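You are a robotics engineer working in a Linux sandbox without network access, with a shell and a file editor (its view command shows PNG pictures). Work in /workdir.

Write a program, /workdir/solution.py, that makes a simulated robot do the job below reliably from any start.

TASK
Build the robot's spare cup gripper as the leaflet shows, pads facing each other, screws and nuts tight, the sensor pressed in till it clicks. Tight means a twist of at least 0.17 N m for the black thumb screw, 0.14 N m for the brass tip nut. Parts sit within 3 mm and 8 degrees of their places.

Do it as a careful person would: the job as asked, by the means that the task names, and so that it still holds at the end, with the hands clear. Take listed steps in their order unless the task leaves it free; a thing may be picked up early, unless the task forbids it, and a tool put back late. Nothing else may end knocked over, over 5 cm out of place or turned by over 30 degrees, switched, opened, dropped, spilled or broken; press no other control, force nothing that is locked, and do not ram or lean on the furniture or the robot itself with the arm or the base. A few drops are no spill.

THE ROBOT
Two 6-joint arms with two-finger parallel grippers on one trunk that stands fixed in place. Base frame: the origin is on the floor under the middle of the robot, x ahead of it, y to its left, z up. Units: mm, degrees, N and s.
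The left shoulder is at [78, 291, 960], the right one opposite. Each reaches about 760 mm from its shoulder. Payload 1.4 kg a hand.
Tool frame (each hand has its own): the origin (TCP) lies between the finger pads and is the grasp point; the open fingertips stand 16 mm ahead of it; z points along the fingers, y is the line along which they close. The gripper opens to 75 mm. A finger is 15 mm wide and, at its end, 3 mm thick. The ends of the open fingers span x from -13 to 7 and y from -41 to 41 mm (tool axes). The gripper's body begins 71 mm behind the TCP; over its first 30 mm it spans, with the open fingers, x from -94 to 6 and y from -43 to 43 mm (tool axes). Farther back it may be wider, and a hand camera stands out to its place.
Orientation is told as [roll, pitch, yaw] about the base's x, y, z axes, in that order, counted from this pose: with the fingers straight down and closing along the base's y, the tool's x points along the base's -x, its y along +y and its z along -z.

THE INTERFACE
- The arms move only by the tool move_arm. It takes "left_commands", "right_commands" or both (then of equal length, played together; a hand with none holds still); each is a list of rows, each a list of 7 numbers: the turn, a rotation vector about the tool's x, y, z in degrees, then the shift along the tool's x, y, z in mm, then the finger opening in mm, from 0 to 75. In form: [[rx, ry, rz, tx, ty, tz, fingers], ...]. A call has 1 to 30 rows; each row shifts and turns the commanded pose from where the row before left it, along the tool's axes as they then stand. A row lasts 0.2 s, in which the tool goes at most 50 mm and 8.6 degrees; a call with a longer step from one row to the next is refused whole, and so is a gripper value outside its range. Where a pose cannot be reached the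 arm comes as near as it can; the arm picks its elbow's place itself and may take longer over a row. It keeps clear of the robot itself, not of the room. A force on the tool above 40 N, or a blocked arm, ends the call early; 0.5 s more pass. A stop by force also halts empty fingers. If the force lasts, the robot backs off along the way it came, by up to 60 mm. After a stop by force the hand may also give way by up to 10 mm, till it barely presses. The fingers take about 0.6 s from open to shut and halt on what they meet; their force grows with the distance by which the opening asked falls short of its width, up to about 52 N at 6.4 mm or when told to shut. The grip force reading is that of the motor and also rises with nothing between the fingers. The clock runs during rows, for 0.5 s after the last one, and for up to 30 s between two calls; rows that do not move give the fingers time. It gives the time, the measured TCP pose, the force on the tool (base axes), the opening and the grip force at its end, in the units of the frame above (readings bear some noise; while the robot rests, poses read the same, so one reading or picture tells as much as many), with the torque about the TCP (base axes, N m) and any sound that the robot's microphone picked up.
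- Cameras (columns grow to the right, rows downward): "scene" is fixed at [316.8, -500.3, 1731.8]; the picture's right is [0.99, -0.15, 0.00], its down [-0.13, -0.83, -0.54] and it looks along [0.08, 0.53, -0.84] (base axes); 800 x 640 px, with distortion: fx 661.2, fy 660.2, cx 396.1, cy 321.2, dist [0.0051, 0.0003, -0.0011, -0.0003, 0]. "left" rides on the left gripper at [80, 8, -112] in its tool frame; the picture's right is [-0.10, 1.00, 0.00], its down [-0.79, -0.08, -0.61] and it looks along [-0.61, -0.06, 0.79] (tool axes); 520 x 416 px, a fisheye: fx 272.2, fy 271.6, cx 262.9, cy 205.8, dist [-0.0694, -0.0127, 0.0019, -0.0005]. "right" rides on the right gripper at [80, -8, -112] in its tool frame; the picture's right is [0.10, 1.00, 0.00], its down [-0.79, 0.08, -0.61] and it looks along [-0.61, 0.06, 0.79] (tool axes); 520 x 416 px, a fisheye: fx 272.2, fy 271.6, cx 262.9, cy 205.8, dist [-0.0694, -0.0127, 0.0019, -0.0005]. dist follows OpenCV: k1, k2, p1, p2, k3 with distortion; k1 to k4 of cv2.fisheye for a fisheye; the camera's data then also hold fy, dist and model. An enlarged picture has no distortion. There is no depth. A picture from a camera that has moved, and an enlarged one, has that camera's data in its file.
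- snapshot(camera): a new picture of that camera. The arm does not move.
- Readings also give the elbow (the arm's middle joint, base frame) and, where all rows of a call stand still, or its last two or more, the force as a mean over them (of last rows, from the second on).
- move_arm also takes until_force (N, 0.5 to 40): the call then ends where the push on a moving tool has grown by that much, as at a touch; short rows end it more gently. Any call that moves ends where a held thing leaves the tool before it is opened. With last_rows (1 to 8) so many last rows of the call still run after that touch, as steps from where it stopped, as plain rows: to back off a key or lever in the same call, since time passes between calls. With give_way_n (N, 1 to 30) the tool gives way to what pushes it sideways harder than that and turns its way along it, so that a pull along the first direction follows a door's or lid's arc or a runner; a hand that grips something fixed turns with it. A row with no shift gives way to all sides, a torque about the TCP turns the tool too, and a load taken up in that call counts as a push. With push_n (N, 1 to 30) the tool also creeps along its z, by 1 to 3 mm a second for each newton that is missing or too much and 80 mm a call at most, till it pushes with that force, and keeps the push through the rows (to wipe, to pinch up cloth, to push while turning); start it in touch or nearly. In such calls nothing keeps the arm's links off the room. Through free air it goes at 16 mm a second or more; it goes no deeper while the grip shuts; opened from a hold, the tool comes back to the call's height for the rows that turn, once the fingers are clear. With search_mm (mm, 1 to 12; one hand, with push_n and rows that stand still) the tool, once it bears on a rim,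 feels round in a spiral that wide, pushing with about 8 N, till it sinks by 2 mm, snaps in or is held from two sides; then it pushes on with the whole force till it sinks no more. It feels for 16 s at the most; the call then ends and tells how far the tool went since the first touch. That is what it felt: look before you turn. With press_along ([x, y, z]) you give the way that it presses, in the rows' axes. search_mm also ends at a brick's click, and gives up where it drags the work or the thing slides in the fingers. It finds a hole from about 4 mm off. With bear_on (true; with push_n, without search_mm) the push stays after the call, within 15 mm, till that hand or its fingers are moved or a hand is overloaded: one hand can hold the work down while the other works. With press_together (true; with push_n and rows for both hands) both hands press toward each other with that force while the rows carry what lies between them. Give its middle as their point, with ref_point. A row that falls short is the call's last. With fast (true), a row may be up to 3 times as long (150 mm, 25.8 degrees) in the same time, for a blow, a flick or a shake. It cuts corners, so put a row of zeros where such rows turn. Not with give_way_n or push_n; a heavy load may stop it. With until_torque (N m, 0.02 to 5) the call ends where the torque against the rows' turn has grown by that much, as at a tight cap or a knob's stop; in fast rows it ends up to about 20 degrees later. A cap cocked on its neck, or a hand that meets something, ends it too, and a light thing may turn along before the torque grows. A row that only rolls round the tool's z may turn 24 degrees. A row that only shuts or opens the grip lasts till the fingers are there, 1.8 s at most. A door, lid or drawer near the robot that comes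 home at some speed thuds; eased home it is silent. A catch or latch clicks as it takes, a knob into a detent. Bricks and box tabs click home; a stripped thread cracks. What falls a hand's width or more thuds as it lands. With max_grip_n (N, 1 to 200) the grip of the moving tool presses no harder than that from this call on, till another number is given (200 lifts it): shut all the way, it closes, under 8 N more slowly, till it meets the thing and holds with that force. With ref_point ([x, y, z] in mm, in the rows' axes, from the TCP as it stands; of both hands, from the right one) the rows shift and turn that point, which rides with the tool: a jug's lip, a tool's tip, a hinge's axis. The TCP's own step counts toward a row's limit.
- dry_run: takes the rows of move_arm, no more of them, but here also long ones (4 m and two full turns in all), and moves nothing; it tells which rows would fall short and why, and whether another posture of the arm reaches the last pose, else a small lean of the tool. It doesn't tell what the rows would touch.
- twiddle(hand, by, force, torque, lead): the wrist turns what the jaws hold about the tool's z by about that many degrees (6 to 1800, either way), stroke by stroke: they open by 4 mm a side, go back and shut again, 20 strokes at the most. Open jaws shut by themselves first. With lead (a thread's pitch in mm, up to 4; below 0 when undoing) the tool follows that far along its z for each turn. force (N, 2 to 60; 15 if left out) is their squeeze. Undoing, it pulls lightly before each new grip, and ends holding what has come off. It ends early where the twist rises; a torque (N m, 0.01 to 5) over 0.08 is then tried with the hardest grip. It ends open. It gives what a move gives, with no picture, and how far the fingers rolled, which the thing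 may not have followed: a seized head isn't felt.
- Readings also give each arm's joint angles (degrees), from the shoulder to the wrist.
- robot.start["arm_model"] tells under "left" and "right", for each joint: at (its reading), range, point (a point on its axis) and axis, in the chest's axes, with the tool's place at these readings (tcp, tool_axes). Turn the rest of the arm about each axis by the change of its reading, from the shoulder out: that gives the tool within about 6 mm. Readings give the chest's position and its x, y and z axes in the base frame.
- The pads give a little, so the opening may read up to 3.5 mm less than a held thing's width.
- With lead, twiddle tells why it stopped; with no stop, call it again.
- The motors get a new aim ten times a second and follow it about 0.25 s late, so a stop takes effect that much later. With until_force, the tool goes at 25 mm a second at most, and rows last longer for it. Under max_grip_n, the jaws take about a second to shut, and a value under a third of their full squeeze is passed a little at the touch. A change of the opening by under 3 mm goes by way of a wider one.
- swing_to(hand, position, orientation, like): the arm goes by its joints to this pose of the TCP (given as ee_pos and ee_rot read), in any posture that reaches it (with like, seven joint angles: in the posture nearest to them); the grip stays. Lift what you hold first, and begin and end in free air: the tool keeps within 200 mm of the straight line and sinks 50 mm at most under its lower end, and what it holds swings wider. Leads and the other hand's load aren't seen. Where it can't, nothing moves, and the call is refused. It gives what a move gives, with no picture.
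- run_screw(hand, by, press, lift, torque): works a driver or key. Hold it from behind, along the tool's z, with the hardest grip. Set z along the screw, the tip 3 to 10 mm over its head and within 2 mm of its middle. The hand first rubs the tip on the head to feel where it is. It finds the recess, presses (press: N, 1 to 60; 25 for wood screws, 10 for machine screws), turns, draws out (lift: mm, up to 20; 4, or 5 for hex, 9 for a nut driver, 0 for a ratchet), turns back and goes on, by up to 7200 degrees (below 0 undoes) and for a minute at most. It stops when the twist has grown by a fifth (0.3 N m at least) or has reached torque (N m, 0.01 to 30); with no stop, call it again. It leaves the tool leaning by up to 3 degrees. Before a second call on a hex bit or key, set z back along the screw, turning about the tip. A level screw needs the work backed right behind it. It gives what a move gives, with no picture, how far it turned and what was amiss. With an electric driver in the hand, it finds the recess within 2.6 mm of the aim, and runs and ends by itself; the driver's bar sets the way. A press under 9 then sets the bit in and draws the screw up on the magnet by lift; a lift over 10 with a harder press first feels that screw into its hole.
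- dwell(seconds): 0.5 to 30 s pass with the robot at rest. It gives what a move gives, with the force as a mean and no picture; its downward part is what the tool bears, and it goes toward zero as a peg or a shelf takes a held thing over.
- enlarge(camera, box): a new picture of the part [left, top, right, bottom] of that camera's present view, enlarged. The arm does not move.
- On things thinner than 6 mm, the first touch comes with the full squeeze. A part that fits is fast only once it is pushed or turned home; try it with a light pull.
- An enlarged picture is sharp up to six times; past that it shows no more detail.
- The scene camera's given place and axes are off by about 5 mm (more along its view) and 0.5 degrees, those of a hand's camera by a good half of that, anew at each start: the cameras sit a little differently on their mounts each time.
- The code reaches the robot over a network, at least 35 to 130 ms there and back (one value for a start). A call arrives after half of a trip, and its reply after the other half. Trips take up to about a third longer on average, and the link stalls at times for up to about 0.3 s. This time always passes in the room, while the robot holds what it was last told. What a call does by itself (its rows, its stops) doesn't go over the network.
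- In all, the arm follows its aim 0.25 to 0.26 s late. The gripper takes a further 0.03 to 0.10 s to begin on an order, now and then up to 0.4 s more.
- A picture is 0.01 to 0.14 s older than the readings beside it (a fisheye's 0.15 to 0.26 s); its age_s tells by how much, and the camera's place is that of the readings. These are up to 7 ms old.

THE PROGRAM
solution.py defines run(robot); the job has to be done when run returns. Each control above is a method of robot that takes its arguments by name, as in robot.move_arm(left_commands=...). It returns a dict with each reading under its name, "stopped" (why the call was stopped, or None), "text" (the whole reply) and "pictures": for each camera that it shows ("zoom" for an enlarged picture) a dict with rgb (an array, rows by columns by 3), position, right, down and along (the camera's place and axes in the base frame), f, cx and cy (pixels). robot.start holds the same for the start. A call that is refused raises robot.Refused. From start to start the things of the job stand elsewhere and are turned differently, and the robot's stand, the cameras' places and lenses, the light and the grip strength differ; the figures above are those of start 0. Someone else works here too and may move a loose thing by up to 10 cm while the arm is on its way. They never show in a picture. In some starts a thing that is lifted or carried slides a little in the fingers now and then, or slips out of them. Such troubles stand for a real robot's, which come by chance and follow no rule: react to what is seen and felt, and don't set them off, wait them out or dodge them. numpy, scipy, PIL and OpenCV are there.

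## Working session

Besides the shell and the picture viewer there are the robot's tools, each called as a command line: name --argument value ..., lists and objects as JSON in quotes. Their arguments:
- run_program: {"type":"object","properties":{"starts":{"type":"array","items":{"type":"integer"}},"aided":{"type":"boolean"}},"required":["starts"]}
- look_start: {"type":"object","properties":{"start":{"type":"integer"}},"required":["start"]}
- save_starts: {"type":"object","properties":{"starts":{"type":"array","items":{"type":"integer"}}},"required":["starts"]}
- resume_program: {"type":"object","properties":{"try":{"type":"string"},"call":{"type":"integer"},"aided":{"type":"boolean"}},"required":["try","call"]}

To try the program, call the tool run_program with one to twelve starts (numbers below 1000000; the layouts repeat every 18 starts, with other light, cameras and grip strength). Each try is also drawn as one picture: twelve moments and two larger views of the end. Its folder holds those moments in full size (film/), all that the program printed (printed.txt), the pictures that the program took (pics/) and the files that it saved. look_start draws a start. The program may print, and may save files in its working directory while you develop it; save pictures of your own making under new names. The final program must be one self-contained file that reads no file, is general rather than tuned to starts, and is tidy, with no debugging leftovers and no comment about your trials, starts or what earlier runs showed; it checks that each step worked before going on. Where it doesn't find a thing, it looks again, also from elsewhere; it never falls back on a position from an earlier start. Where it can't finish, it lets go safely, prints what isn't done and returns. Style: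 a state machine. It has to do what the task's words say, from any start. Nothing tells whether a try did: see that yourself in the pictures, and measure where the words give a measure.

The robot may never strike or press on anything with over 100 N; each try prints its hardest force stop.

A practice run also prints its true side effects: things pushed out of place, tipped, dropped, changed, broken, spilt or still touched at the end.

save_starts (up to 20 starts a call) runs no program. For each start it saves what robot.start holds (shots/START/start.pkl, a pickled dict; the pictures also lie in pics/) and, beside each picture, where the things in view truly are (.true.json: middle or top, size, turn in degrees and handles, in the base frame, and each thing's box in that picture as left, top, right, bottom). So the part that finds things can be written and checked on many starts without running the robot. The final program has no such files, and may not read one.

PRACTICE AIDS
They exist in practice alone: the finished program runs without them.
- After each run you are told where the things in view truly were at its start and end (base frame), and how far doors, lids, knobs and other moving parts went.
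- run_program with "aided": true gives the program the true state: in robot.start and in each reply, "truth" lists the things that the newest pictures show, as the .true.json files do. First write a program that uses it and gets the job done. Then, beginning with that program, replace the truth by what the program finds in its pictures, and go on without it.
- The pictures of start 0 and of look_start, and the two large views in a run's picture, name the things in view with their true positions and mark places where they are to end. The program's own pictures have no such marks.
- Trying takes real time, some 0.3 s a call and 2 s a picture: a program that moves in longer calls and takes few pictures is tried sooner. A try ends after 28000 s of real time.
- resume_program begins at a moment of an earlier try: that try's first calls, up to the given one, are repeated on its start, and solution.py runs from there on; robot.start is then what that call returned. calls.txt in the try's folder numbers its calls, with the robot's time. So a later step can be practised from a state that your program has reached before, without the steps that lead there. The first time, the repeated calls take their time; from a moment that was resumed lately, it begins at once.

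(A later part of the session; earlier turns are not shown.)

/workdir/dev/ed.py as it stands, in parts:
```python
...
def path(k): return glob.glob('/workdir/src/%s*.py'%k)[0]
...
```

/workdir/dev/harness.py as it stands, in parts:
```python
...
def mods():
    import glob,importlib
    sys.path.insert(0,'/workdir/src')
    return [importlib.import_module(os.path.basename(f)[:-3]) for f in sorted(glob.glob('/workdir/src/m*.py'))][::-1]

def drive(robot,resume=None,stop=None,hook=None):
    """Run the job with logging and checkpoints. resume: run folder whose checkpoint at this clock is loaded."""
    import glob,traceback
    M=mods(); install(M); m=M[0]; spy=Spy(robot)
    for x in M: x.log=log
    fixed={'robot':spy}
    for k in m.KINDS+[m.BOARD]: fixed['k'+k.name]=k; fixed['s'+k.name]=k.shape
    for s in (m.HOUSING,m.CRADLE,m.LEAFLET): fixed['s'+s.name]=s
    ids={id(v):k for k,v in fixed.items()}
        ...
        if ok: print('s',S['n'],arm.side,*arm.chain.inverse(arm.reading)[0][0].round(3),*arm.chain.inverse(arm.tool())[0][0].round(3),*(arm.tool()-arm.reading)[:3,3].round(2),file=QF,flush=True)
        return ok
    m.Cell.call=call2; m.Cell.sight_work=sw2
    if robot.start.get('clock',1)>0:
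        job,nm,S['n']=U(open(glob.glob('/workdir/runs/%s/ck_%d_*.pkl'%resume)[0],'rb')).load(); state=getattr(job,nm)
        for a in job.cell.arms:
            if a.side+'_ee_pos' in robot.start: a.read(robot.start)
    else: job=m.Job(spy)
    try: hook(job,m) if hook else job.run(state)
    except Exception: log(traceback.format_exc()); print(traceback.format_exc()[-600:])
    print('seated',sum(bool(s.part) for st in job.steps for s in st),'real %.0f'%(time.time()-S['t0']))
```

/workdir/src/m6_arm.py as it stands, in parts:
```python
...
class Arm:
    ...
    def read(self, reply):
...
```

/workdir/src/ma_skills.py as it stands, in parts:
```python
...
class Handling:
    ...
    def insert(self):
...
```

View /workdir/start0/pics/000_scene.png

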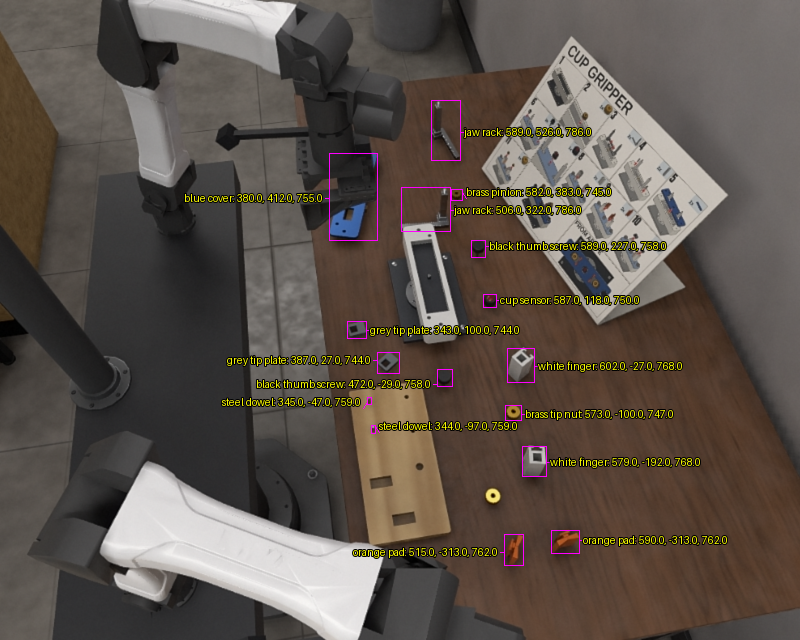

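```bash
cd /workdir; ls runs/030_start104 | head -80; ls runs/030_start104/film
```

```text
calls.txt
ck_1011_1178.0.pkl
ck_1039_1202.0.pkl
ck_1044_1206.2.pkl
ck_1061_1224.4.pkl
ck_1062_1227.8.pkl
ck_1063_1229.0.pkl
ck_1070_1233.2.pkl
ck_1089_1256.0.pkl
ck_1160_1305.0.pkl
ck_1165_1309.0.pkl
ck_1178_1327.8.pkl
ck_1185_1340.5.pkl
ck_1199_1355.7.pkl
ck_1249_1392.8.pkl
ck_1254_1396.8.pkl
ck_1264_1409.8.pkl
ck_1279_1422.0.pkl
ck_1282_1426.4.pkl
ck_1298_1453.2.pkl
ck_1312_1470.0.pkl
ck_1336_1490.1.pkl
ck_1339_1494.2.pkl
ck_1359_1520.7.pkl
ck_807_0.0.pkl
ck_819_990.8.pkl
ck_837_1007.6.pkl
ck_847_1020.7.pkl
ck_852_1024.2.pkl
ck_867_1042.1.pkl
ck_892_1064.6.pkl
ck_897_1069.1.pkl
ck_907_1082.7.pkl
ck_954_1119.1.pkl
ck_959_1124.2.pkl
ck_970_1137.8.pkl
ck_993_1158.2.pkl
ck_998_1162.5.pkl
film
film.png
fits.pkl
log.txt
pics
printed.txt
q.txt
solution.py
00_973s.png
01_1024s.png
02_1078s.png
03_1078s.png
04_1135s.png
05_1195s.png
06_1261s.png
07_1328s.png
08_1402s.png
09_1402s.png
10_1476s.png
11_1529s.png
```

```bash
cd /workdir; cat > dev/rs.sh <<'E'
#!/bin/bash
# rs.sh RUNFOLDER CALL 'stop expression' ['python lines for prepare(job,m)']
d=/workdir/snap/$(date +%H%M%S); mkdir -p $d; cp /workdir/src/m*.py /workdir/dev/harness.py $d/
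cat > /workdir/solution.py <<F
import sys; sys.path.insert(0,'$d')
from harness import *
S['src']='$d'
def prepare(job,m):
    ${4:-pass}
def run(robot): drive(robot,resume=('$1',${2:-0}),stop=lambda job,nm,kind: ${3:-False},prepare=prepare)
F
E
python - <<'E'
p='/workdir/dev/harness.py'; s=open(p).read()
s=s.replace("sys.path.insert(0,'/workdir/src')\n    return","d=S.get('src','/workdir/src'); sys.path.insert(0,d)\n    return").replace("glob.glob('/workdir/src/m*.py')","glob.glob(d+'/m*.py')")
s=s.replace("stop=None,hook=None)","stop=None,hook=None,prepare=None)").replace("    try: hook(job,m)","    if prepare: state=prepare(job,m) or state\n    try: hook(job,m)")
open(p,'w').write(s)
E
dev/rs.sh none 0 "nm=='choose'"; cat solution.py
```

```text
import sys; sys.path.insert(0,'/workdir/snap/051633')
from harness import *
S['src']='/workdir/snap/051633'
def prepare(job,m):
    pass
def run(robot): drive(robot,resume=('none',0),stop=lambda job,nm,kind: nm=='choose',prepare=prepare)
```

run_program --starts '[108,109,113,115,116,119,120,121,124]'

```text
start 108: the program ran to its end; ended at 29 s after 42 calls; force stops 0; side effects: none; picture: runs/031_start108/film.png
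truly, at the start (base frame, mm): brass pinion middle [582.0, 383.0, 745.0], turned 159.0 degrees; blue cover middle [380.0, 412.0, 755.0], turned -108.0 degrees; jaw rack middle [506.0, 322.0, 786.0], turned -5.0 degrees; steel dowel middle [345.0, -47.0, 759.0], turned -90.0 degrees; white finger middle [602.0, -27.0, 768.0], turned -149.0 degrees; orange pad middle [590.0, -313.0, 762.0], turned 102.0 degrees; grey tip plate middle [343.0, 100.0, 744.0], turned -174.0 degrees; jaw rack middle [589.0, 526.0, 786.0], turned 101.0 degrees; steel dowel middle [344.0, -97.0, 759.0], turned -90.0 degrees; white finger middle [579.0, -192.0, 768.0], turned -102.0 degrees; orange pad middle [515.0, -313.0, 762.0], turned 151.0 degrees; grey tip plate middle [387.0, 27.0, 744.0], turned -143.0 degrees; cup sensor middle [587.0, 118.0, 750.0], turned -161.0 degrees; black thumb screw middle [589.0, 227.0, 758.0], turned 81.0 degrees; brass tip nut middle [573.0, -100.0, 747.0], turned -66.0 degrees; black thumb screw middle [472.0, -29.0, 758.0], turned 167.0 degrees
truly, at the end (base frame, mm): brass pinion middle [582.0, 383.0, 745.0], turned 159.0 degrees; blue cover middle [380.0, 412.0, 755.0], turned -108.0 degrees; jaw rack middle [506.0, 322.0, 786.0], turned -5.0 degrees; steel dowel middle [345.0, -47.0, 759.0], turned -90.0 degrees; white finger middle [602.0, -27.0, 768.0], turned -149.0 degrees; orange pad middle [590.0, -313.0, 762.0], turned 102.0 degrees; grey tip plate middle [343.0, 100.0, 744.0], turned -174.0 degrees; jaw rack middle [589.0, 526.0, 786.0], turned 101.0 degrees; steel dowel middle [344.0, -97.0, 759.0], turned -90.0 degrees; white finger middle [579.0, -192.0, 768.0], turned -102.0 degrees; orange pad middle [515.0, -313.0, 762.0],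 turned 151.0 degrees; grey tip plate middle [387.0, 27.0, 744.0], turned -143.0 degrees; cup sensor middle [587.0, 118.0, 750.0], turned -161.0 degrees; black thumb screw middle [589.0, 227.0, 758.0], turned 81.0 degrees; brass tip nut middle [573.0, -100.0, 747.0], turned -66.0 degrees; black thumb screw middle [472.0, -29.0, 758.0], turned 167.0 degrees
seated 0 real 87

start 109: the program ran to its end; ended at 35 s after 38 calls; force stops 0; side effects: none; picture: runs/031_start109/film.png
truly, at the start (base frame, mm): brass pinion middle [460.0, 443.0, 745.0], turned 81.0 degrees; blue cover middle [345.0, 411.0, 755.0], turned -93.0 degrees; jaw rack middle [593.0, 238.0, 786.0], turned -165.0 degrees; steel dowel middle [334.0, 27.0, 759.0], turned -90.0 degrees; white finger middle [453.0, 350.0, 768.0], turned 175.0 degrees; orange pad middle [505.0, -134.0, 762.0], turned 155.0 degrees; grey tip plate middle [505.0, 470.0, 744.0], turned -117.0 degrees; jaw rack middle [356.0, 181.0, 786.0], turned -178.0 degrees; steel dowel middle [334.0, -23.0, 759.0], turned -90.0 degrees; white finger middle [558.0, -218.0, 768.0], turned 82.0 degrees; orange pad middle [419.0, -228.0, 762.0], turned 96.0 degrees; grey tip plate middle [558.0, -45.0, 744.0], turned 155.0 degrees; cup sensor middle [462.0, -280.0, 750.0], turned -56.0 degrees; black thumb screw middle [491.0, -75.0, 758.0], turned -46.0 degrees; brass tip nut middle [470.0, 28.0, 747.0], turned 33.0 degrees; black thumb screw middle [355.0, 133.0, 758.0], turned -96.0 degrees
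truly, at the end (base frame, mm): brass pinion middle [460.0, 443.0, 745.0], turned 81.0 degrees; blue cover middle [345.0, 411.0, 755.0], turned -93.0 degrees; jaw rack middle [593.0, 238.0, 786.0], turned -165.0 degrees; steel dowel middle [334.0, 27.0, 759.0], turned -90.0 degrees; white finger middle [453.0, 350.0, 768.0], turned 175.0 degrees; orange pad middle [505.0, -134.0, 762.0], turned 155.0 degrees; grey tip plate middle [505.0, 470.0, 744.0], turned -117.0 degrees; jaw rack middle [356.0, 181.0, 786.0], turned -178.0 degrees; steel dowel middle [334.0, -23.0, 759.0], turned -90.0 degrees; white finger middle [558.0, -218.0, 768.0], turned 82.0 degrees; orange pad middle [419.0, -228.0, 762.0], turned 96.0 degrees; grey tip plate middle [558.0, -45.0, 744.0], turned 155.0 degrees; cup sensor middle [462.0, -280.0, 750.0], turned -56.0 degrees; black thumb screw middle [491.0, -75.0, 758.0], turned -46.0 degrees; brass tip nut middle [470.0, 28.0, 747.0], turned 33.0 degrees; black thumb screw middle [355.0, 133.0, 758.0], turned -96.0 degrees
seated 0 real 96

start 113: the program ran to its end; ended at 26 s after 33 calls; force stops 0; side effects: none; picture: runs/031_start113/film.png
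truly, at the start (base frame, mm): brass pinion middle [450.0, 341.0, 745.0], turned 179.0 degrees; blue cover middle [365.0, 403.0, 755.0], turned -91.0 degrees; jaw rack middle [619.0, 160.0, 786.0], turned -174.0 degrees; steel dowel middle [360.0, -90.0, 759.0], turned -90.0 degrees; white finger middle [455.0, -352.0, 768.0], turned 17.0 degrees; orange pad middle [323.0, -397.0, 762.0], turned 121.0 degrees; grey tip plate middle [329.0, 17.0, 744.0], turned -131.0 degrees; jaw rack middle [573.0, 280.0, 786.0], turned 97.0 degrees; white finger middle [611.0, -230.0, 768.0], turned -18.0 degrees; orange pad middle [569.0, -76.0, 762.0], turned 166.0 degrees; grey tip plate middle [431.0, -30.0, 744.0], turned 145.0 degrees; cup sensor middle [560.0, -199.0, 750.0], turned -134.0 degrees; black thumb screw middle [490.0, -156.0, 758.0], turned -19.0 degrees; brass tip nut middle [642.0, -285.0, 747.0], turned 64.0 degrees; black thumb screw middle [356.0, 110.0, 758.0], turned 85.0 degrees; brass tip nut middle [378.0, -383.0, 747.0], turned -72.0 degrees
truly, at the end (base frame, mm): brass pinion middle [450.0, 341.0, 745.0], turned 179.0 degrees; blue cover middle [365.0, 403.0, 755.0], turned -91.0 degrees; jaw rack middle [619.0, 160.0, 786.0], turned -174.0 degrees; steel dowel middle [360.0, -90.0, 759.0], turned -90.0 degrees; white finger middle [455.0, -352.0, 768.0], turned 17.0 degrees; orange pad middle [323.0, -397.0, 762.0], turned 121.0 degrees; grey tip plate middle [329.0, 17.0, 744.0], turned -131.0 degrees; jaw rack middle [573.0, 280.0, 786.0], turned 97.0 degrees; steel dowel middle [360.0, -140.0, 759.0], turned -90.0 degrees; white finger middle [611.0, -230.0, 768.0], turned -18.0 degrees; orange pad middle [569.0, -76.0, 762.0], turned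 166.0 degrees; grey tip plate middle [431.0, -30.0, 744.0], turned 145.0 degrees; cup sensor middle [560.0, -199.0, 750.0], turned -134.0 degrees; black thumb screw middle [490.0, -156.0, 758.0], turned -19.0 degrees; brass tip nut middle [642.0, -285.0, 747.0], turned 64.0 degrees; black thumb screw middle [356.0, 110.0, 758.0], turned 85.0 degrees
seated 0 real 81

start 115: the program ran to its end; ended at 29 s after 34 calls; force stops 0; side effects: none; picture: runs/031_start115/film.png
truly, at the start (base frame, mm): brass pinion middle [479.0, 339.0, 745.0], turned -66.0 degrees; blue cover middle [353.0, 314.0, 755.0], turned -84.0 degrees; jaw rack middle [489.0, 198.0, 786.0], turned 82.0 degrees; steel dowel middle [342.0, -182.0, 759.0], turned -93.0 degrees; white finger middle [578.0, -24.0, 768.0], turned -80.0 degrees; orange pad middle [392.0, -500.0, 762.0], turned 104.0 degrees; grey tip plate middle [353.0, 148.0, 744.0], turned -169.0 degrees; jaw rack middle [374.0, 77.0, 786.0], turned 33.0 degrees; steel dowel middle [340.0, -232.0, 759.0], turned -93.0 degrees; white finger middle [589.0, -198.0, 768.0], turned 91.0 degrees; orange pad middle [471.0, -173.0, 762.0], turned -167.0 degrees; grey tip plate middle [517.0, -133.0, 744.0], turned 159.0 degrees; cup sensor middle [472.0, -320.0, 750.0], turned -126.0 degrees; black thumb screw middle [536.0, -274.0, 758.0], turned -19.0 degrees; brass tip nut middle [599.0, -328.0, 747.0], turned 2.0 degrees; black thumb screw middle [598.0, -140.0, 758.0], turned -173.0 degrees
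truly, at the end (base frame, mm): brass pinion middle [479.0, 339.0, 745.0], turned -66.0 degrees; blue cover middle [353.0, 314.0, 755.0], turned -84.0 degrees; jaw rack middle [489.0, 198.0, 786.0], turned 82.0 degrees; steel dowel middle [342.0, -182.0, 759.0], turned -93.0 degrees; white finger middle [578.0, -24.0, 768.0], turned -80.0 degrees; orange pad middle [392.0, -500.0, 762.0], turned 104.0 degrees; grey tip plate middle [353.0, 148.0, 744.0], turned -169.0 degrees; jaw rack middle [374.0, 77.0, 786.0], turned 33.0 degrees; steel dowel middle [340.0, -232.0, 759.0], turned -93.0 degrees; white finger middle [589.0, -198.0, 768.0], turned 91.0 degrees; orange pad middle [471.0, -173.0, 762.0], turned -167.0 degrees; grey tip plate middle [517.0, -133.0, 744.0], turned 159.0 degrees; cup sensor middle [472.0, -320.0, 750.0], turned -126.0 degrees; black thumb screw middle [536.0, -274.0, 758.0], turned -19.0 degrees; brass tip nut middle [599.0, -328.0, 747.0], turned 2.0 degrees; black thumb screw middle [598.0, -140.0, 758.0], turned -173.0 degrees
seated 0 real 85

start 116: the program ran to its end; ended at 25 s after 36 calls; force stops 0; side effects: none; picture: runs/031_start116/film.png
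truly, at the start (base frame, mm): brass pinion middle [334.0, 235.0, 745.0], turned 113.0 degrees; blue cover middle [362.0, 454.0, 755.0], turned -102.0 degrees; jaw rack middle [473.0, 391.0, 786.0], turned -57.0 degrees; steel dowel middle [360.0, 10.0, 759.0], turned -90.0 degrees; white finger middle [353.0, 190.0, 768.0], turned 12.0 degrees; orange pad middle [338.0, 127.0, 762.0], turned 129.0 degrees; grey tip plate middle [400.0, 281.0, 744.0], turned 63.0 degrees; jaw rack middle [556.0, 528.0, 786.0], turned 77.0 degrees; steel dowel middle [360.0, -40.0, 759.0], turned -90.0 degrees; white finger middle [572.0, 179.0, 768.0], turned -45.0 degrees; orange pad middle [556.0, -133.0, 762.0], turned -34.0 degrees; grey tip plate middle [574.0, 41.0, 744.0], turned -60.0 degrees; cup sensor middle [301.0, -91.0, 750.0], turned -112.0 degrees; black thumb screw middle [592.0, 109.0, 758.0], turned 79.0 degrees; brass tip nut middle [483.0, -4.0, 747.0], turned 153.0 degrees; black thumb screw middle [568.0, -75.0, 758.0], turned 143.0 degrees
truly, at the end (base frame, mm): brass pinion middle [334.0, 235.0, 745.0], turned 113.0 degrees; blue cover middle [362.0, 454.0, 755.0], turned -102.0 degrees; jaw rack middle [473.0, 391.0, 786.0], turned -57.0 degrees; steel dowel middle [360.0, 10.0, 759.0], turned -90.0 degrees; white finger middle [353.0, 190.0, 768.0], turned 12.0 degrees; orange pad middle [338.0, 127.0, 762.0], turned 129.0 degrees; grey tip plate middle [400.0, 281.0, 744.0], turned 63.0 degrees; jaw rack middle [556.0, 528.0, 786.0], turned 77.0 degrees; steel dowel middle [360.0, -40.0, 759.0], turned -90.0 degrees; white finger middle [572.0, 179.0, 768.0], turned -45.0 degrees; orange pad middle [556.0, -133.0, 762.0], turned -34.0 degrees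; grey tip plate middle [574.0, 41.0, 744.0], turned -60.0 degrees; cup sensor middle [301.0, -91.0, 750.0], turned -112.0 degrees; black thumb screw middle [592.0, 109.0, 758.0], turned 79.0 degrees; brass tip nut middle [483.0, -4.0, 747.0], turned 153.0 degrees; black thumb screw middle [568.0, -75.0, 758.0], turned 143.0 degrees
seated 0 real 91

start 119: the program ran to its end; ended at 53 s after 61 calls; force stops 0; side effects: none; picture: runs/031_start119/film.png
truly, at the start (base frame, mm): brass pinion middle [601.0, 164.0, 745.0], turned -2.0 degrees; blue cover middle [354.0, 245.0, 755.0], turned -89.0 degrees; jaw rack middle [514.0, 238.0, 786.0], turned -108.0 degrees; steel dowel middle [360.0, -190.0, 759.0], turned -90.0 degrees; white finger middle [593.0, -49.0, 768.0], turned 127.0 degrees; orange pad middle [491.0, -362.0, 762.0], turned -40.0 degrees; grey tip plate middle [440.0, 164.0, 744.0], turned -108.0 degrees; jaw rack middle [484.0, 429.0, 786.0], turned -124.0 degrees; steel dowel middle [360.0, -240.0, 759.0], turned -90.0 degrees; white finger middle [566.0, -263.0, 768.0], turned -7.0 degrees; orange pad middle [565.0, -134.0, 762.0], turned 142.0 degrees; grey tip plate middle [370.0, -72.0, 744.0], turned -48.0 degrees; cup sensor middle [580.0, -371.0, 750.0], turned 45.0 degrees; black thumb screw middle [507.0, -145.0, 758.0], turned 30.0 degrees; brass tip nut middle [529.0, -206.0, 747.0], turned -103.0 degrees; black thumb screw middle [319.0, -219.0, 758.0], turned -51.0 degrees
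truly, at the end (base frame, mm): brass pinion middle [601.0, 164.0, 745.0], turned -2.0 degrees; blue cover middle [354.0, 245.0, 755.0], turned -89.0 degrees; jaw rack middle [514.0, 238.0, 786.0], turned -108.0 degrees; steel dowel middle [360.0, -190.0, 759.0], turned -90.0 degrees; white finger middle [593.0, -49.0, 768.0], turned 127.0 degrees; orange pad middle [491.0, -362.0, 762.0], turned -40.0 degrees; grey tip plate middle [440.0, 164.0, 744.0], turned -108.0 degrees; jaw rack middle [484.0, 429.0, 786.0], turned -124.0 degrees; steel dowel middle [360.0, -240.0, 759.0], turned -90.0 degrees; white finger middle [566.0, -263.0, 768.0], turned -7.0 degrees; orange pad middle [565.0, -134.0, 762.0], turned 142.0 degrees; grey tip plate middle [370.0, -72.0, 744.0], turned -48.0 degrees; cup sensor middle [580.0, -371.0, 750.0], turned 45.0 degrees; black thumb screw middle [507.0, -145.0, 758.0], turned 30.0 degrees; brass tip nut middle [529.0, -206.0, 747.0], turned -103.0 degrees; black thumb screw middle [319.0, -219.0, 758.0], turned -51.0 degrees
seated 0 real 133

start 120: the program ran to its end; ended at 40 s after 45 calls; force stops 0; side effects: none; picture: runs/031_start120/film.png
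truly, at the start (base frame, mm): brass pinion middle [501.0, 431.0, 745.0], turned -17.0 degrees; blue cover middle [340.0, 327.0, 755.0], turned -93.0 degrees; jaw rack middle [509.0, 287.0, 786.0], turned -177.0 degrees; steel dowel middle [342.0, -111.0, 759.0], turned -85.0 degrees; white finger middle [495.0, -285.0, 768.0], turned -72.0 degrees; orange pad middle [564.0, -15.0, 762.0], turned 109.0 degrees; grey tip plate middle [635.0, -59.0, 744.0], turned -69.0 degrees; jaw rack middle [504.0, 546.0, 786.0], turned 176.0 degrees; steel dowel middle [346.0, -161.0, 759.0], turned -85.0 degrees; white finger middle [502.0, -422.0, 768.0], turned -85.0 degrees; orange pad middle [373.0, -407.0, 762.0], turned -42.0 degrees; grey tip plate middle [415.0, -36.0, 744.0], turned 171.0 degrees; cup sensor middle [384.0, 56.0, 750.0], turned 61.0 degrees; black thumb screw middle [486.0, -85.0, 758.0], turned 31.0 degrees; brass tip nut middle [652.0, -224.0, 747.0], turned 109.0 degrees; black thumb screw middle [553.0, -179.0, 758.0], turned -15.0 degrees
truly, at the end (base frame, mm): brass pinion middle [501.0, 431.0, 745.0], turned -17.0 degrees; blue cover middle [340.0, 327.0, 755.0], turned -93.0 degrees; jaw rack middle [509.0, 287.0, 786.0], turned -177.0 degrees; steel dowel middle [342.0, -111.0, 759.0], turned -85.0 degrees; white finger middle [495.0, -285.0, 768.0], turned -72.0 degrees; orange pad middle [564.0, -15.0, 762.0], turned 109.0 degrees; grey tip plate middle [635.0, -59.0, 744.0], turned -69.0 degrees; jaw rack middle [504.0, 546.0, 786.0], turned 176.0 degrees; steel dowel middle [346.0, -161.0, 759.0], turned -85.0 degrees; white finger middle [502.0, -422.0, 768.0], turned -85.0 degrees; orange pad middle [373.0, -407.0, 762.0], turned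 -42.0 degrees; grey tip plate middle [415.0, -36.0, 744.0], turned 171.0 degrees; cup sensor middle [384.0, 56.0, 750.0], turned 61.0 degrees; black thumb screw middle [486.0, -85.0, 758.0], turned 31.0 degrees; brass tip nut middle [652.0, -224.0, 747.0], turned 109.0 degrees; black thumb screw middle [553.0, -179.0, 758.0], turned -15.0 degrees
seated 0 real 109

start 121: the program ran to its end; ended at 64 s after 60 calls; force stops 0; side effects: none; picture: runs/031_start121/film.png
truly, at the start (base frame, mm): brass pinion middle [412.0, 237.0, 745.0], turned -169.0 degrees; blue cover middle [358.0, 389.0, 755.0], turned -84.0 degrees; jaw rack middle [508.0, 238.0, 786.0], turned -15.0 degrees; steel dowel middle [368.0, -111.0, 759.0], turned -91.0 degrees; white finger middle [555.0, -94.0, 768.0], turned 87.0 degrees; orange pad middle [586.0, -173.0, 762.0], turned -73.0 degrees; grey tip plate middle [619.0, 136.0, 744.0], turned 83.0 degrees; jaw rack middle [466.0, 370.0, 786.0], turned -4.0 degrees; white finger middle [585.0, -42.0, 768.0], turned -146.0 degrees; orange pad middle [585.0, -320.0, 762.0], turned -114.0 degrees; grey tip plate middle [326.0, 211.0, 744.0], turned 42.0 degrees; cup sensor middle [307.0, -161.0, 750.0], turned 77.0 degrees; black thumb screw middle [596.0, -259.0, 758.0], turned 11.0 degrees; brass tip nut middle [465.0, -406.0, 747.0], turned 136.0 degrees; black thumb screw middle [351.0, 110.0, 758.0], turned -9.0 degrees; brass tip nut middle [513.0, -46.0, 747.0], turned -43.0 degrees
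truly, at the end (base frame, mm): brass pinion middle [412.0, 237.0, 745.0], turned -169.0 degrees; blue cover middle [358.0, 389.0, 755.0], turned -84.0 degrees; jaw rack middle [508.0, 238.0, 786.0], turned -15.0 degrees; steel dowel middle [368.0, -111.0, 759.0], turned -91.0 degrees; white finger middle [555.0, -94.0, 768.0], turned 87.0 degrees; orange pad middle [586.0, -173.0, 762.0], turned -73.0 degrees; grey tip plate middle [619.0, 136.0, 744.0], turned 83.0 degrees; jaw rack middle [466.0, 370.0, 786.0], turned -4.0 degrees; steel dowel middle [368.0, -161.0, 759.0], turned -91.0 degrees; white finger middle [585.0, -42.0, 768.0], turned -146.0 degrees; orange pad middle [585.0, -320.0, 762.0], turned -114.0 degrees; grey tip plate middle [326.0, 211.0, 744.0], turned 42.0 degrees; cup sensor middle [307.0, -161.0, 750.0], turned 77.0 degrees; black thumb screw middle [596.0, -259.0, 758.0], turned 11.0 degrees; brass tip nut middle [465.0, -406.0, 747.0], turned 136.0 degrees; black thumb screw middle [351.0, 110.0, 758.0], turned -9.0 degrees
seated 0 real 142

start 124: the program ran to its end; ended at 58 s after 58 calls; force stops 0; side effects: none; picture: runs/031_start124/film.png
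truly, at the start (base frame, mm): brass pinion middle [550.0, 159.0, 745.0], turned 81.0 degrees; blue cover middle [673.0, 280.0, 755.0], turned -135.0 degrees; jaw rack middle [716.0, 185.0, 786.0], turned -139.0 degrees; steel dowel middle [332.0, -35.0, 759.0], turned -135.0 degrees; white finger middle [440.0, -328.0, 768.0], turned 143.0 degrees; orange pad middle [531.0, -251.0, 762.0], turned -151.0 degrees; grey tip plate middle [380.0, 87.0, 744.0], turned -20.0 degrees; jaw rack middle [730.0, -30.0, 786.0], turned -117.0 degrees; steel dowel middle [297.0, -71.0, 759.0], turned -135.0 degrees; white finger middle [445.0, -171.0, 768.0], turned -153.0 degrees; orange pad middle [477.0, 92.0, 762.0], turned -8.0 degrees; grey tip plate middle [401.0, -11.0, 744.0], turned 96.0 degrees; cup sensor middle [490.0, -111.0, 750.0], turned 174.0 degrees; black thumb screw middle [698.0, 90.0, 758.0], turned 161.0 degrees; brass tip nut middle [313.0, 27.0, 747.0], turned -9.0 degrees; black thumb screw middle [633.0, -99.0, 758.0], turned -111.0 degrees
truly, at the end (base frame, mm): brass pinion middle [550.0, 159.0, 745.0], turned 81.0 degrees; blue cover middle [673.0, 280.0, 755.0], turned -135.0 degrees; jaw rack middle [716.0, 185.0, 786.0], turned -139.0 degrees; steel dowel middle [332.0, -35.0, 759.0], turned -135.0 degrees; white finger middle [440.0, -328.0, 768.0], turned 143.0 degrees; orange pad middle [531.0, -251.0, 762.0], turned -151.0 degrees; grey tip plate middle [380.0, 87.0, 744.0], turned -20.0 degrees; jaw rack middle [730.0, -30.0, 786.0], turned -117.0 degrees; steel dowel middle [297.0, -71.0, 759.0], turned -135.0 degrees; white finger middle [445.0, -171.0, 768.0], turned -153.0 degrees; orange pad middle [477.0, 92.0, 762.0], turned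 -8.0 degrees; grey tip plate middle [401.0, -11.0, 744.0], turned 96.0 degrees; cup sensor middle [490.0, -111.0, 750.0], turned 174.0 degrees; black thumb screw middle [698.0, 90.0, 758.0], turned 161.0 degrees; brass tip nut middle [313.0, 27.0, 747.0], turned -9.0 degrees; black thumb screw middle [633.0, -99.0, 758.0], turned -111.0 degrees
seated 0 real 138
```

```bash
cd /workdir; for s in 108 109 113 115 116 119 120 121 124; do echo == $s; grep -E "stock \[|SETB|rror" runs/031_start$s/log.txt | sed -E "s/array\(//g; s/[\(\)',]//g; s/ +/ /g; s/\. / /g; s/\.\]/]/g; s/\[ /[/g" | cut -c1-700; done; stat -c '%y %n' runs/031_start*/log.txt; cat dev/truths.py
```

```text
== 108
 42 9.7 stock [dowel [341 -47] 0 0.0 dowel [340 -97] 0 0.0 cover [376 412] 0 np.float640.78 finger [575 -196] 0 np.float640.8 finger [596 -28] 0 np.float640.83 pad [587 -313] 0 np.float640.76 pad [512 -313] 0 np.float640.82 tip nut [504 -230] 0 np.float640.49 tip nut [570 -100] 0 np.float640.52 thumb screw [469 -27] 0 np.float640.64 tip plate [379 25] 0 np.float640.82 tip plate [334 101] 0 np.float640.8 jaw rack [539 325] 0 np.float640.61 sensor [584 119] 0 np.float640.74 thumb screw [586 228] 0 np.float640.7 pinion [579 384] 0 np.float640.69 jaw rack [574 560] 0 np.float640.65]
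== 109
 38 19.4 stock [cover [346 410] 0 np.float640.87 dowel [334 26] 0 0.0 dowel [333 -24] 0 0.0 finger [557 -218] 0 np.float640.84 pad [503 -136] 0 np.float640.68 thumb screw [490 -77] 0 np.float640.7 pad [417 -230] 0 np.float640.7 sensor [460 -282] 0 np.float640.65 jaw rack [320 174] 0 np.float640.69 thumb screw [355 132] 0 np.float640.7 tip plate [553 -46] 0 np.float640.81 tip nut [470 26] 0 np.float640.51 tip nut [580 26] 0 np.float640.5 finger [450 349] 0 np.float640.84 tip plate [504 464] 0 np.float640.75 jaw rack [560 222] 0 np.float640.67 pinion [461 442] 0 np.float640.81]
== 113
 33 10.6 stock [dowel [355 -92] 0 0.0 dowel [355 -142] 0 0.0 cover [361 401] 0 np.float640.75 finger [453 -352] 0 np.float640.82 finger [610 -233] 0 np.float640.84 pad [319 -398] 0 np.float640.74 pad [565 -78] 0 np.float640.76 tip plate [423 -29] 0 np.float640.8 tip nut [373 -384] 0 np.float640.54 tip nut [638 -286] 0 np.float640.54 thumb screw [485 -158] 0 np.float640.66 sensor [555 -201] 0 np.float640.75 jaw rack [580 150] 0 np.float640.64 jaw rack [561 313] 0 np.float640.61 tip plate [322 11] 0 np.float640.77 thumb screw [352 108] 0 np.float640.58 pinion [447 339] 0 np.float640.75]
== 115
 34 11.6 stock [dowel [341 -182] 0 0.0 dowel [339 -231] 0 0.0 cover [349 314] 0 np.float640.82 finger [588 -192] 0 np.float640.85 thumb screw [598 -137] 0 np.float640.67 pad [392 -499] 0 np.float640.83 pad [470 -171] 0 np.float640.78 tip plate [511 -129] 0 np.float640.8 tip nut [523 -486] 0 np.float640.52 tip nut [599 -325] 0 np.float640.51 finger [577 -25] 0 np.float640.79 sensor [472 -318] 0 np.float640.74 thumb screw [537 -271] 0 np.float640.68 jaw rack [398 101] 0 np.float640.65 tip plate [345 148] 0 np.float640.79 jaw rack [486 236] 0 np.float640.71 pinion [475 341] 0 np.float640.59]
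== 116
 36 10.2 stock [dowel [361 19] 0 0.0 dowel [362 -31] 0 0.0 cover [359 463] 0 np.float640.88 pad [338 136] 0 np.float640.77 tip plate [578 47] 0 np.float640.73 pad [559 -122] 0 np.float640.75 sensor [303 -83] 0 np.float640.77 tip nut [498 -235] 0 np.float640.48 tip nut [485 6] 0 np.float640.48 thumb screw [570 -64] 0 np.float640.61 finger [356 200] 0 np.float640.85 pinion [333 243] 0 np.float640.76 finger [574 187] 0 np.float640.84 jaw rack [494 374] 0 np.float640.49 tip plate [401 294] 0 np.float640.72 thumb screw [592 120] 0 np.float640.64 jaw rack [556 575] 0 np.float640.59]
== 119
 61 52.6 stock [cover [344 242] 0 np.float640.89 dowel [352 -193] 0 0.0 dowel [352 -243] 0 0.0 finger [562 -267] 0 np.float640.83 sensor [573 -376] 0 np.float640.66 pad [558 -139] 0 np.float640.72 pad [484 -365] 0 np.float640.7 finger [583 -50] 0 np.float640.75 pinion [437 -161] 90 np.float640.86 tip nut [522 -210] 0 np.float640.49 tip nut [442 -458] 0 np.float640.52 thumb screw [310 -224] 0 np.float640.66 jaw rack [499 199] 0 np.float640.73 tip plate [430 155] 0 np.float640.77 tip plate [365 -80] 0 np.float640.8 jaw rack [459 394] 0 np.float640.68 thumb screw [498 -149] 0 np.float640.59]
== 120
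 45 20.6 stock [dowel [340 -120] 0 0.0 dowel [344 -170] 0 0.0 cover [342 318] 0 np.float640.78 finger [493 -299] 0 np.float640.83 pad [563 -27] 0 np.float640.75 pad [369 -417] 0 np.float640.72 finger [498 -436] 0 np.float640.85 tip plate [409 -45] 0 np.float640.78 tip plate [635 -76] 0 np.float640.8 sensor [384 45] 0 np.float640.74 tip nut [591 -127] 0 np.float640.46 thumb screw [485 -96] 0 np.float640.71 tip nut [649 -237] 0 np.float640.48 thumb screw [551 -191] 0 np.float640.73 jaw rack [476 269] 0 np.float640.68 pinion [504 420] 0 np.float640.79 jaw rack [471 533] 0 np.float640.63]
== 121
 60 63.6 stock [cover [366 390] 0 np.float640.69 dowel [378 -110] 0 0.0 dowel [378 -160] 0 0.0 finger [565 -88] 0 np.float640.86 pad [596 -170] 0 np.float640.64 finger [592 -41] 0 np.float640.73 pad [595 -318] 0 np.float640.6 sensor [317 -161] 0 np.float640.62 thumb screw [606 -257] 0 np.float640.72 tip nut [476 -405] 0 np.float640.5 jaw rack [509 375] 0 np.float640.48 jaw rack [552 236] 0 np.float640.66 tip plate [338 216] 0 np.float640.76 tip plate [628 144] 0 np.float640.75 pinion [420 239] 0 np.float640.74 thumb screw [360 112] 0 np.float640.66 tip nut [523 -45] 0 np.float640.58]
== 124
 58 58.0 stock [dowel [330 -40] 0 0.0 dowel [294 -75] 0 0.0 cover [671 274] 0 np.float640.82 finger [439 -178] 0 np.float640.83 finger [433 -332] 0 np.float640.86 pad [527 -257] 0 np.float640.67 tip plate [398 -11] 0 np.float640.74 tip nut [311 23] 0 np.float640.54 tip nut [395 -386] 0 np.float640.49 jaw rack [690 153] 0 np.float640.61 jaw rack [716 -70] 0 np.float640.6 tip plate [382 81] 0 np.float640.81 pad [475 88] 0 np.float640.77 thumb screw [696 84] 0 np.float640.63 pinion [548 154] 0 np.float640.78 thumb screw [630 -105] 0 np.float640.63 sensor [488 -116] 0 np.float640.78]
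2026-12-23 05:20:33.118406302 +0000 runs/031_start108/log.txt
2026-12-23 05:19:29.614409153 +0000 runs/031_start109/log.txt
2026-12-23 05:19:58.166407871 +0000 runs/031_start113/log.txt
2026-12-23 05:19:13.634409871 +0000 runs/031_start115/log.txt
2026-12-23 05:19:59.262407822 +0000 runs/031_start116/log.txt
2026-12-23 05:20:08.150407423 +0000 runs/031_start119/log.txt
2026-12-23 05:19:43.382408535 +0000 runs/031_start120/log.txt
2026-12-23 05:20:52.030405452 +0000 runs/031_start121/log.txt
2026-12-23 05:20:55.394405301 +0000 runs/031_start124/log.txt
import json, sys, numpy as np
def things(i):
    T={}
    for c in ('scene','left','right'):
        for t in json.load(open(f'shots/{i}/pics/000_{c}.true.json'))['things']:
            T[(t['name'],tuple(t['centre']))]=t
    return list(T.values())
if __name__=='__main__':
    import collections
    allp=collections.defaultdict(list)
    for i in map(int,sys.argv[1:]):
        T=things(i)
        print(i,len(T),[ (t['name'],t['centre'],t['tilt'],t['size'],t['yaw']) for t in T if t['tilt']>0], set(t['foot_top_z'][0] for t in T), set(k for t in T for k in t)-{'name','centre','size','yaw','tilt','foot_top_z','box'})
        for t in T: allp[t['name']].append(t['centre']+[t['yaw']]+t['size'])
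    for n,p in allp.items():
        p=np.array(p); print(n,len(p),p.min(0),p.max(0))
```

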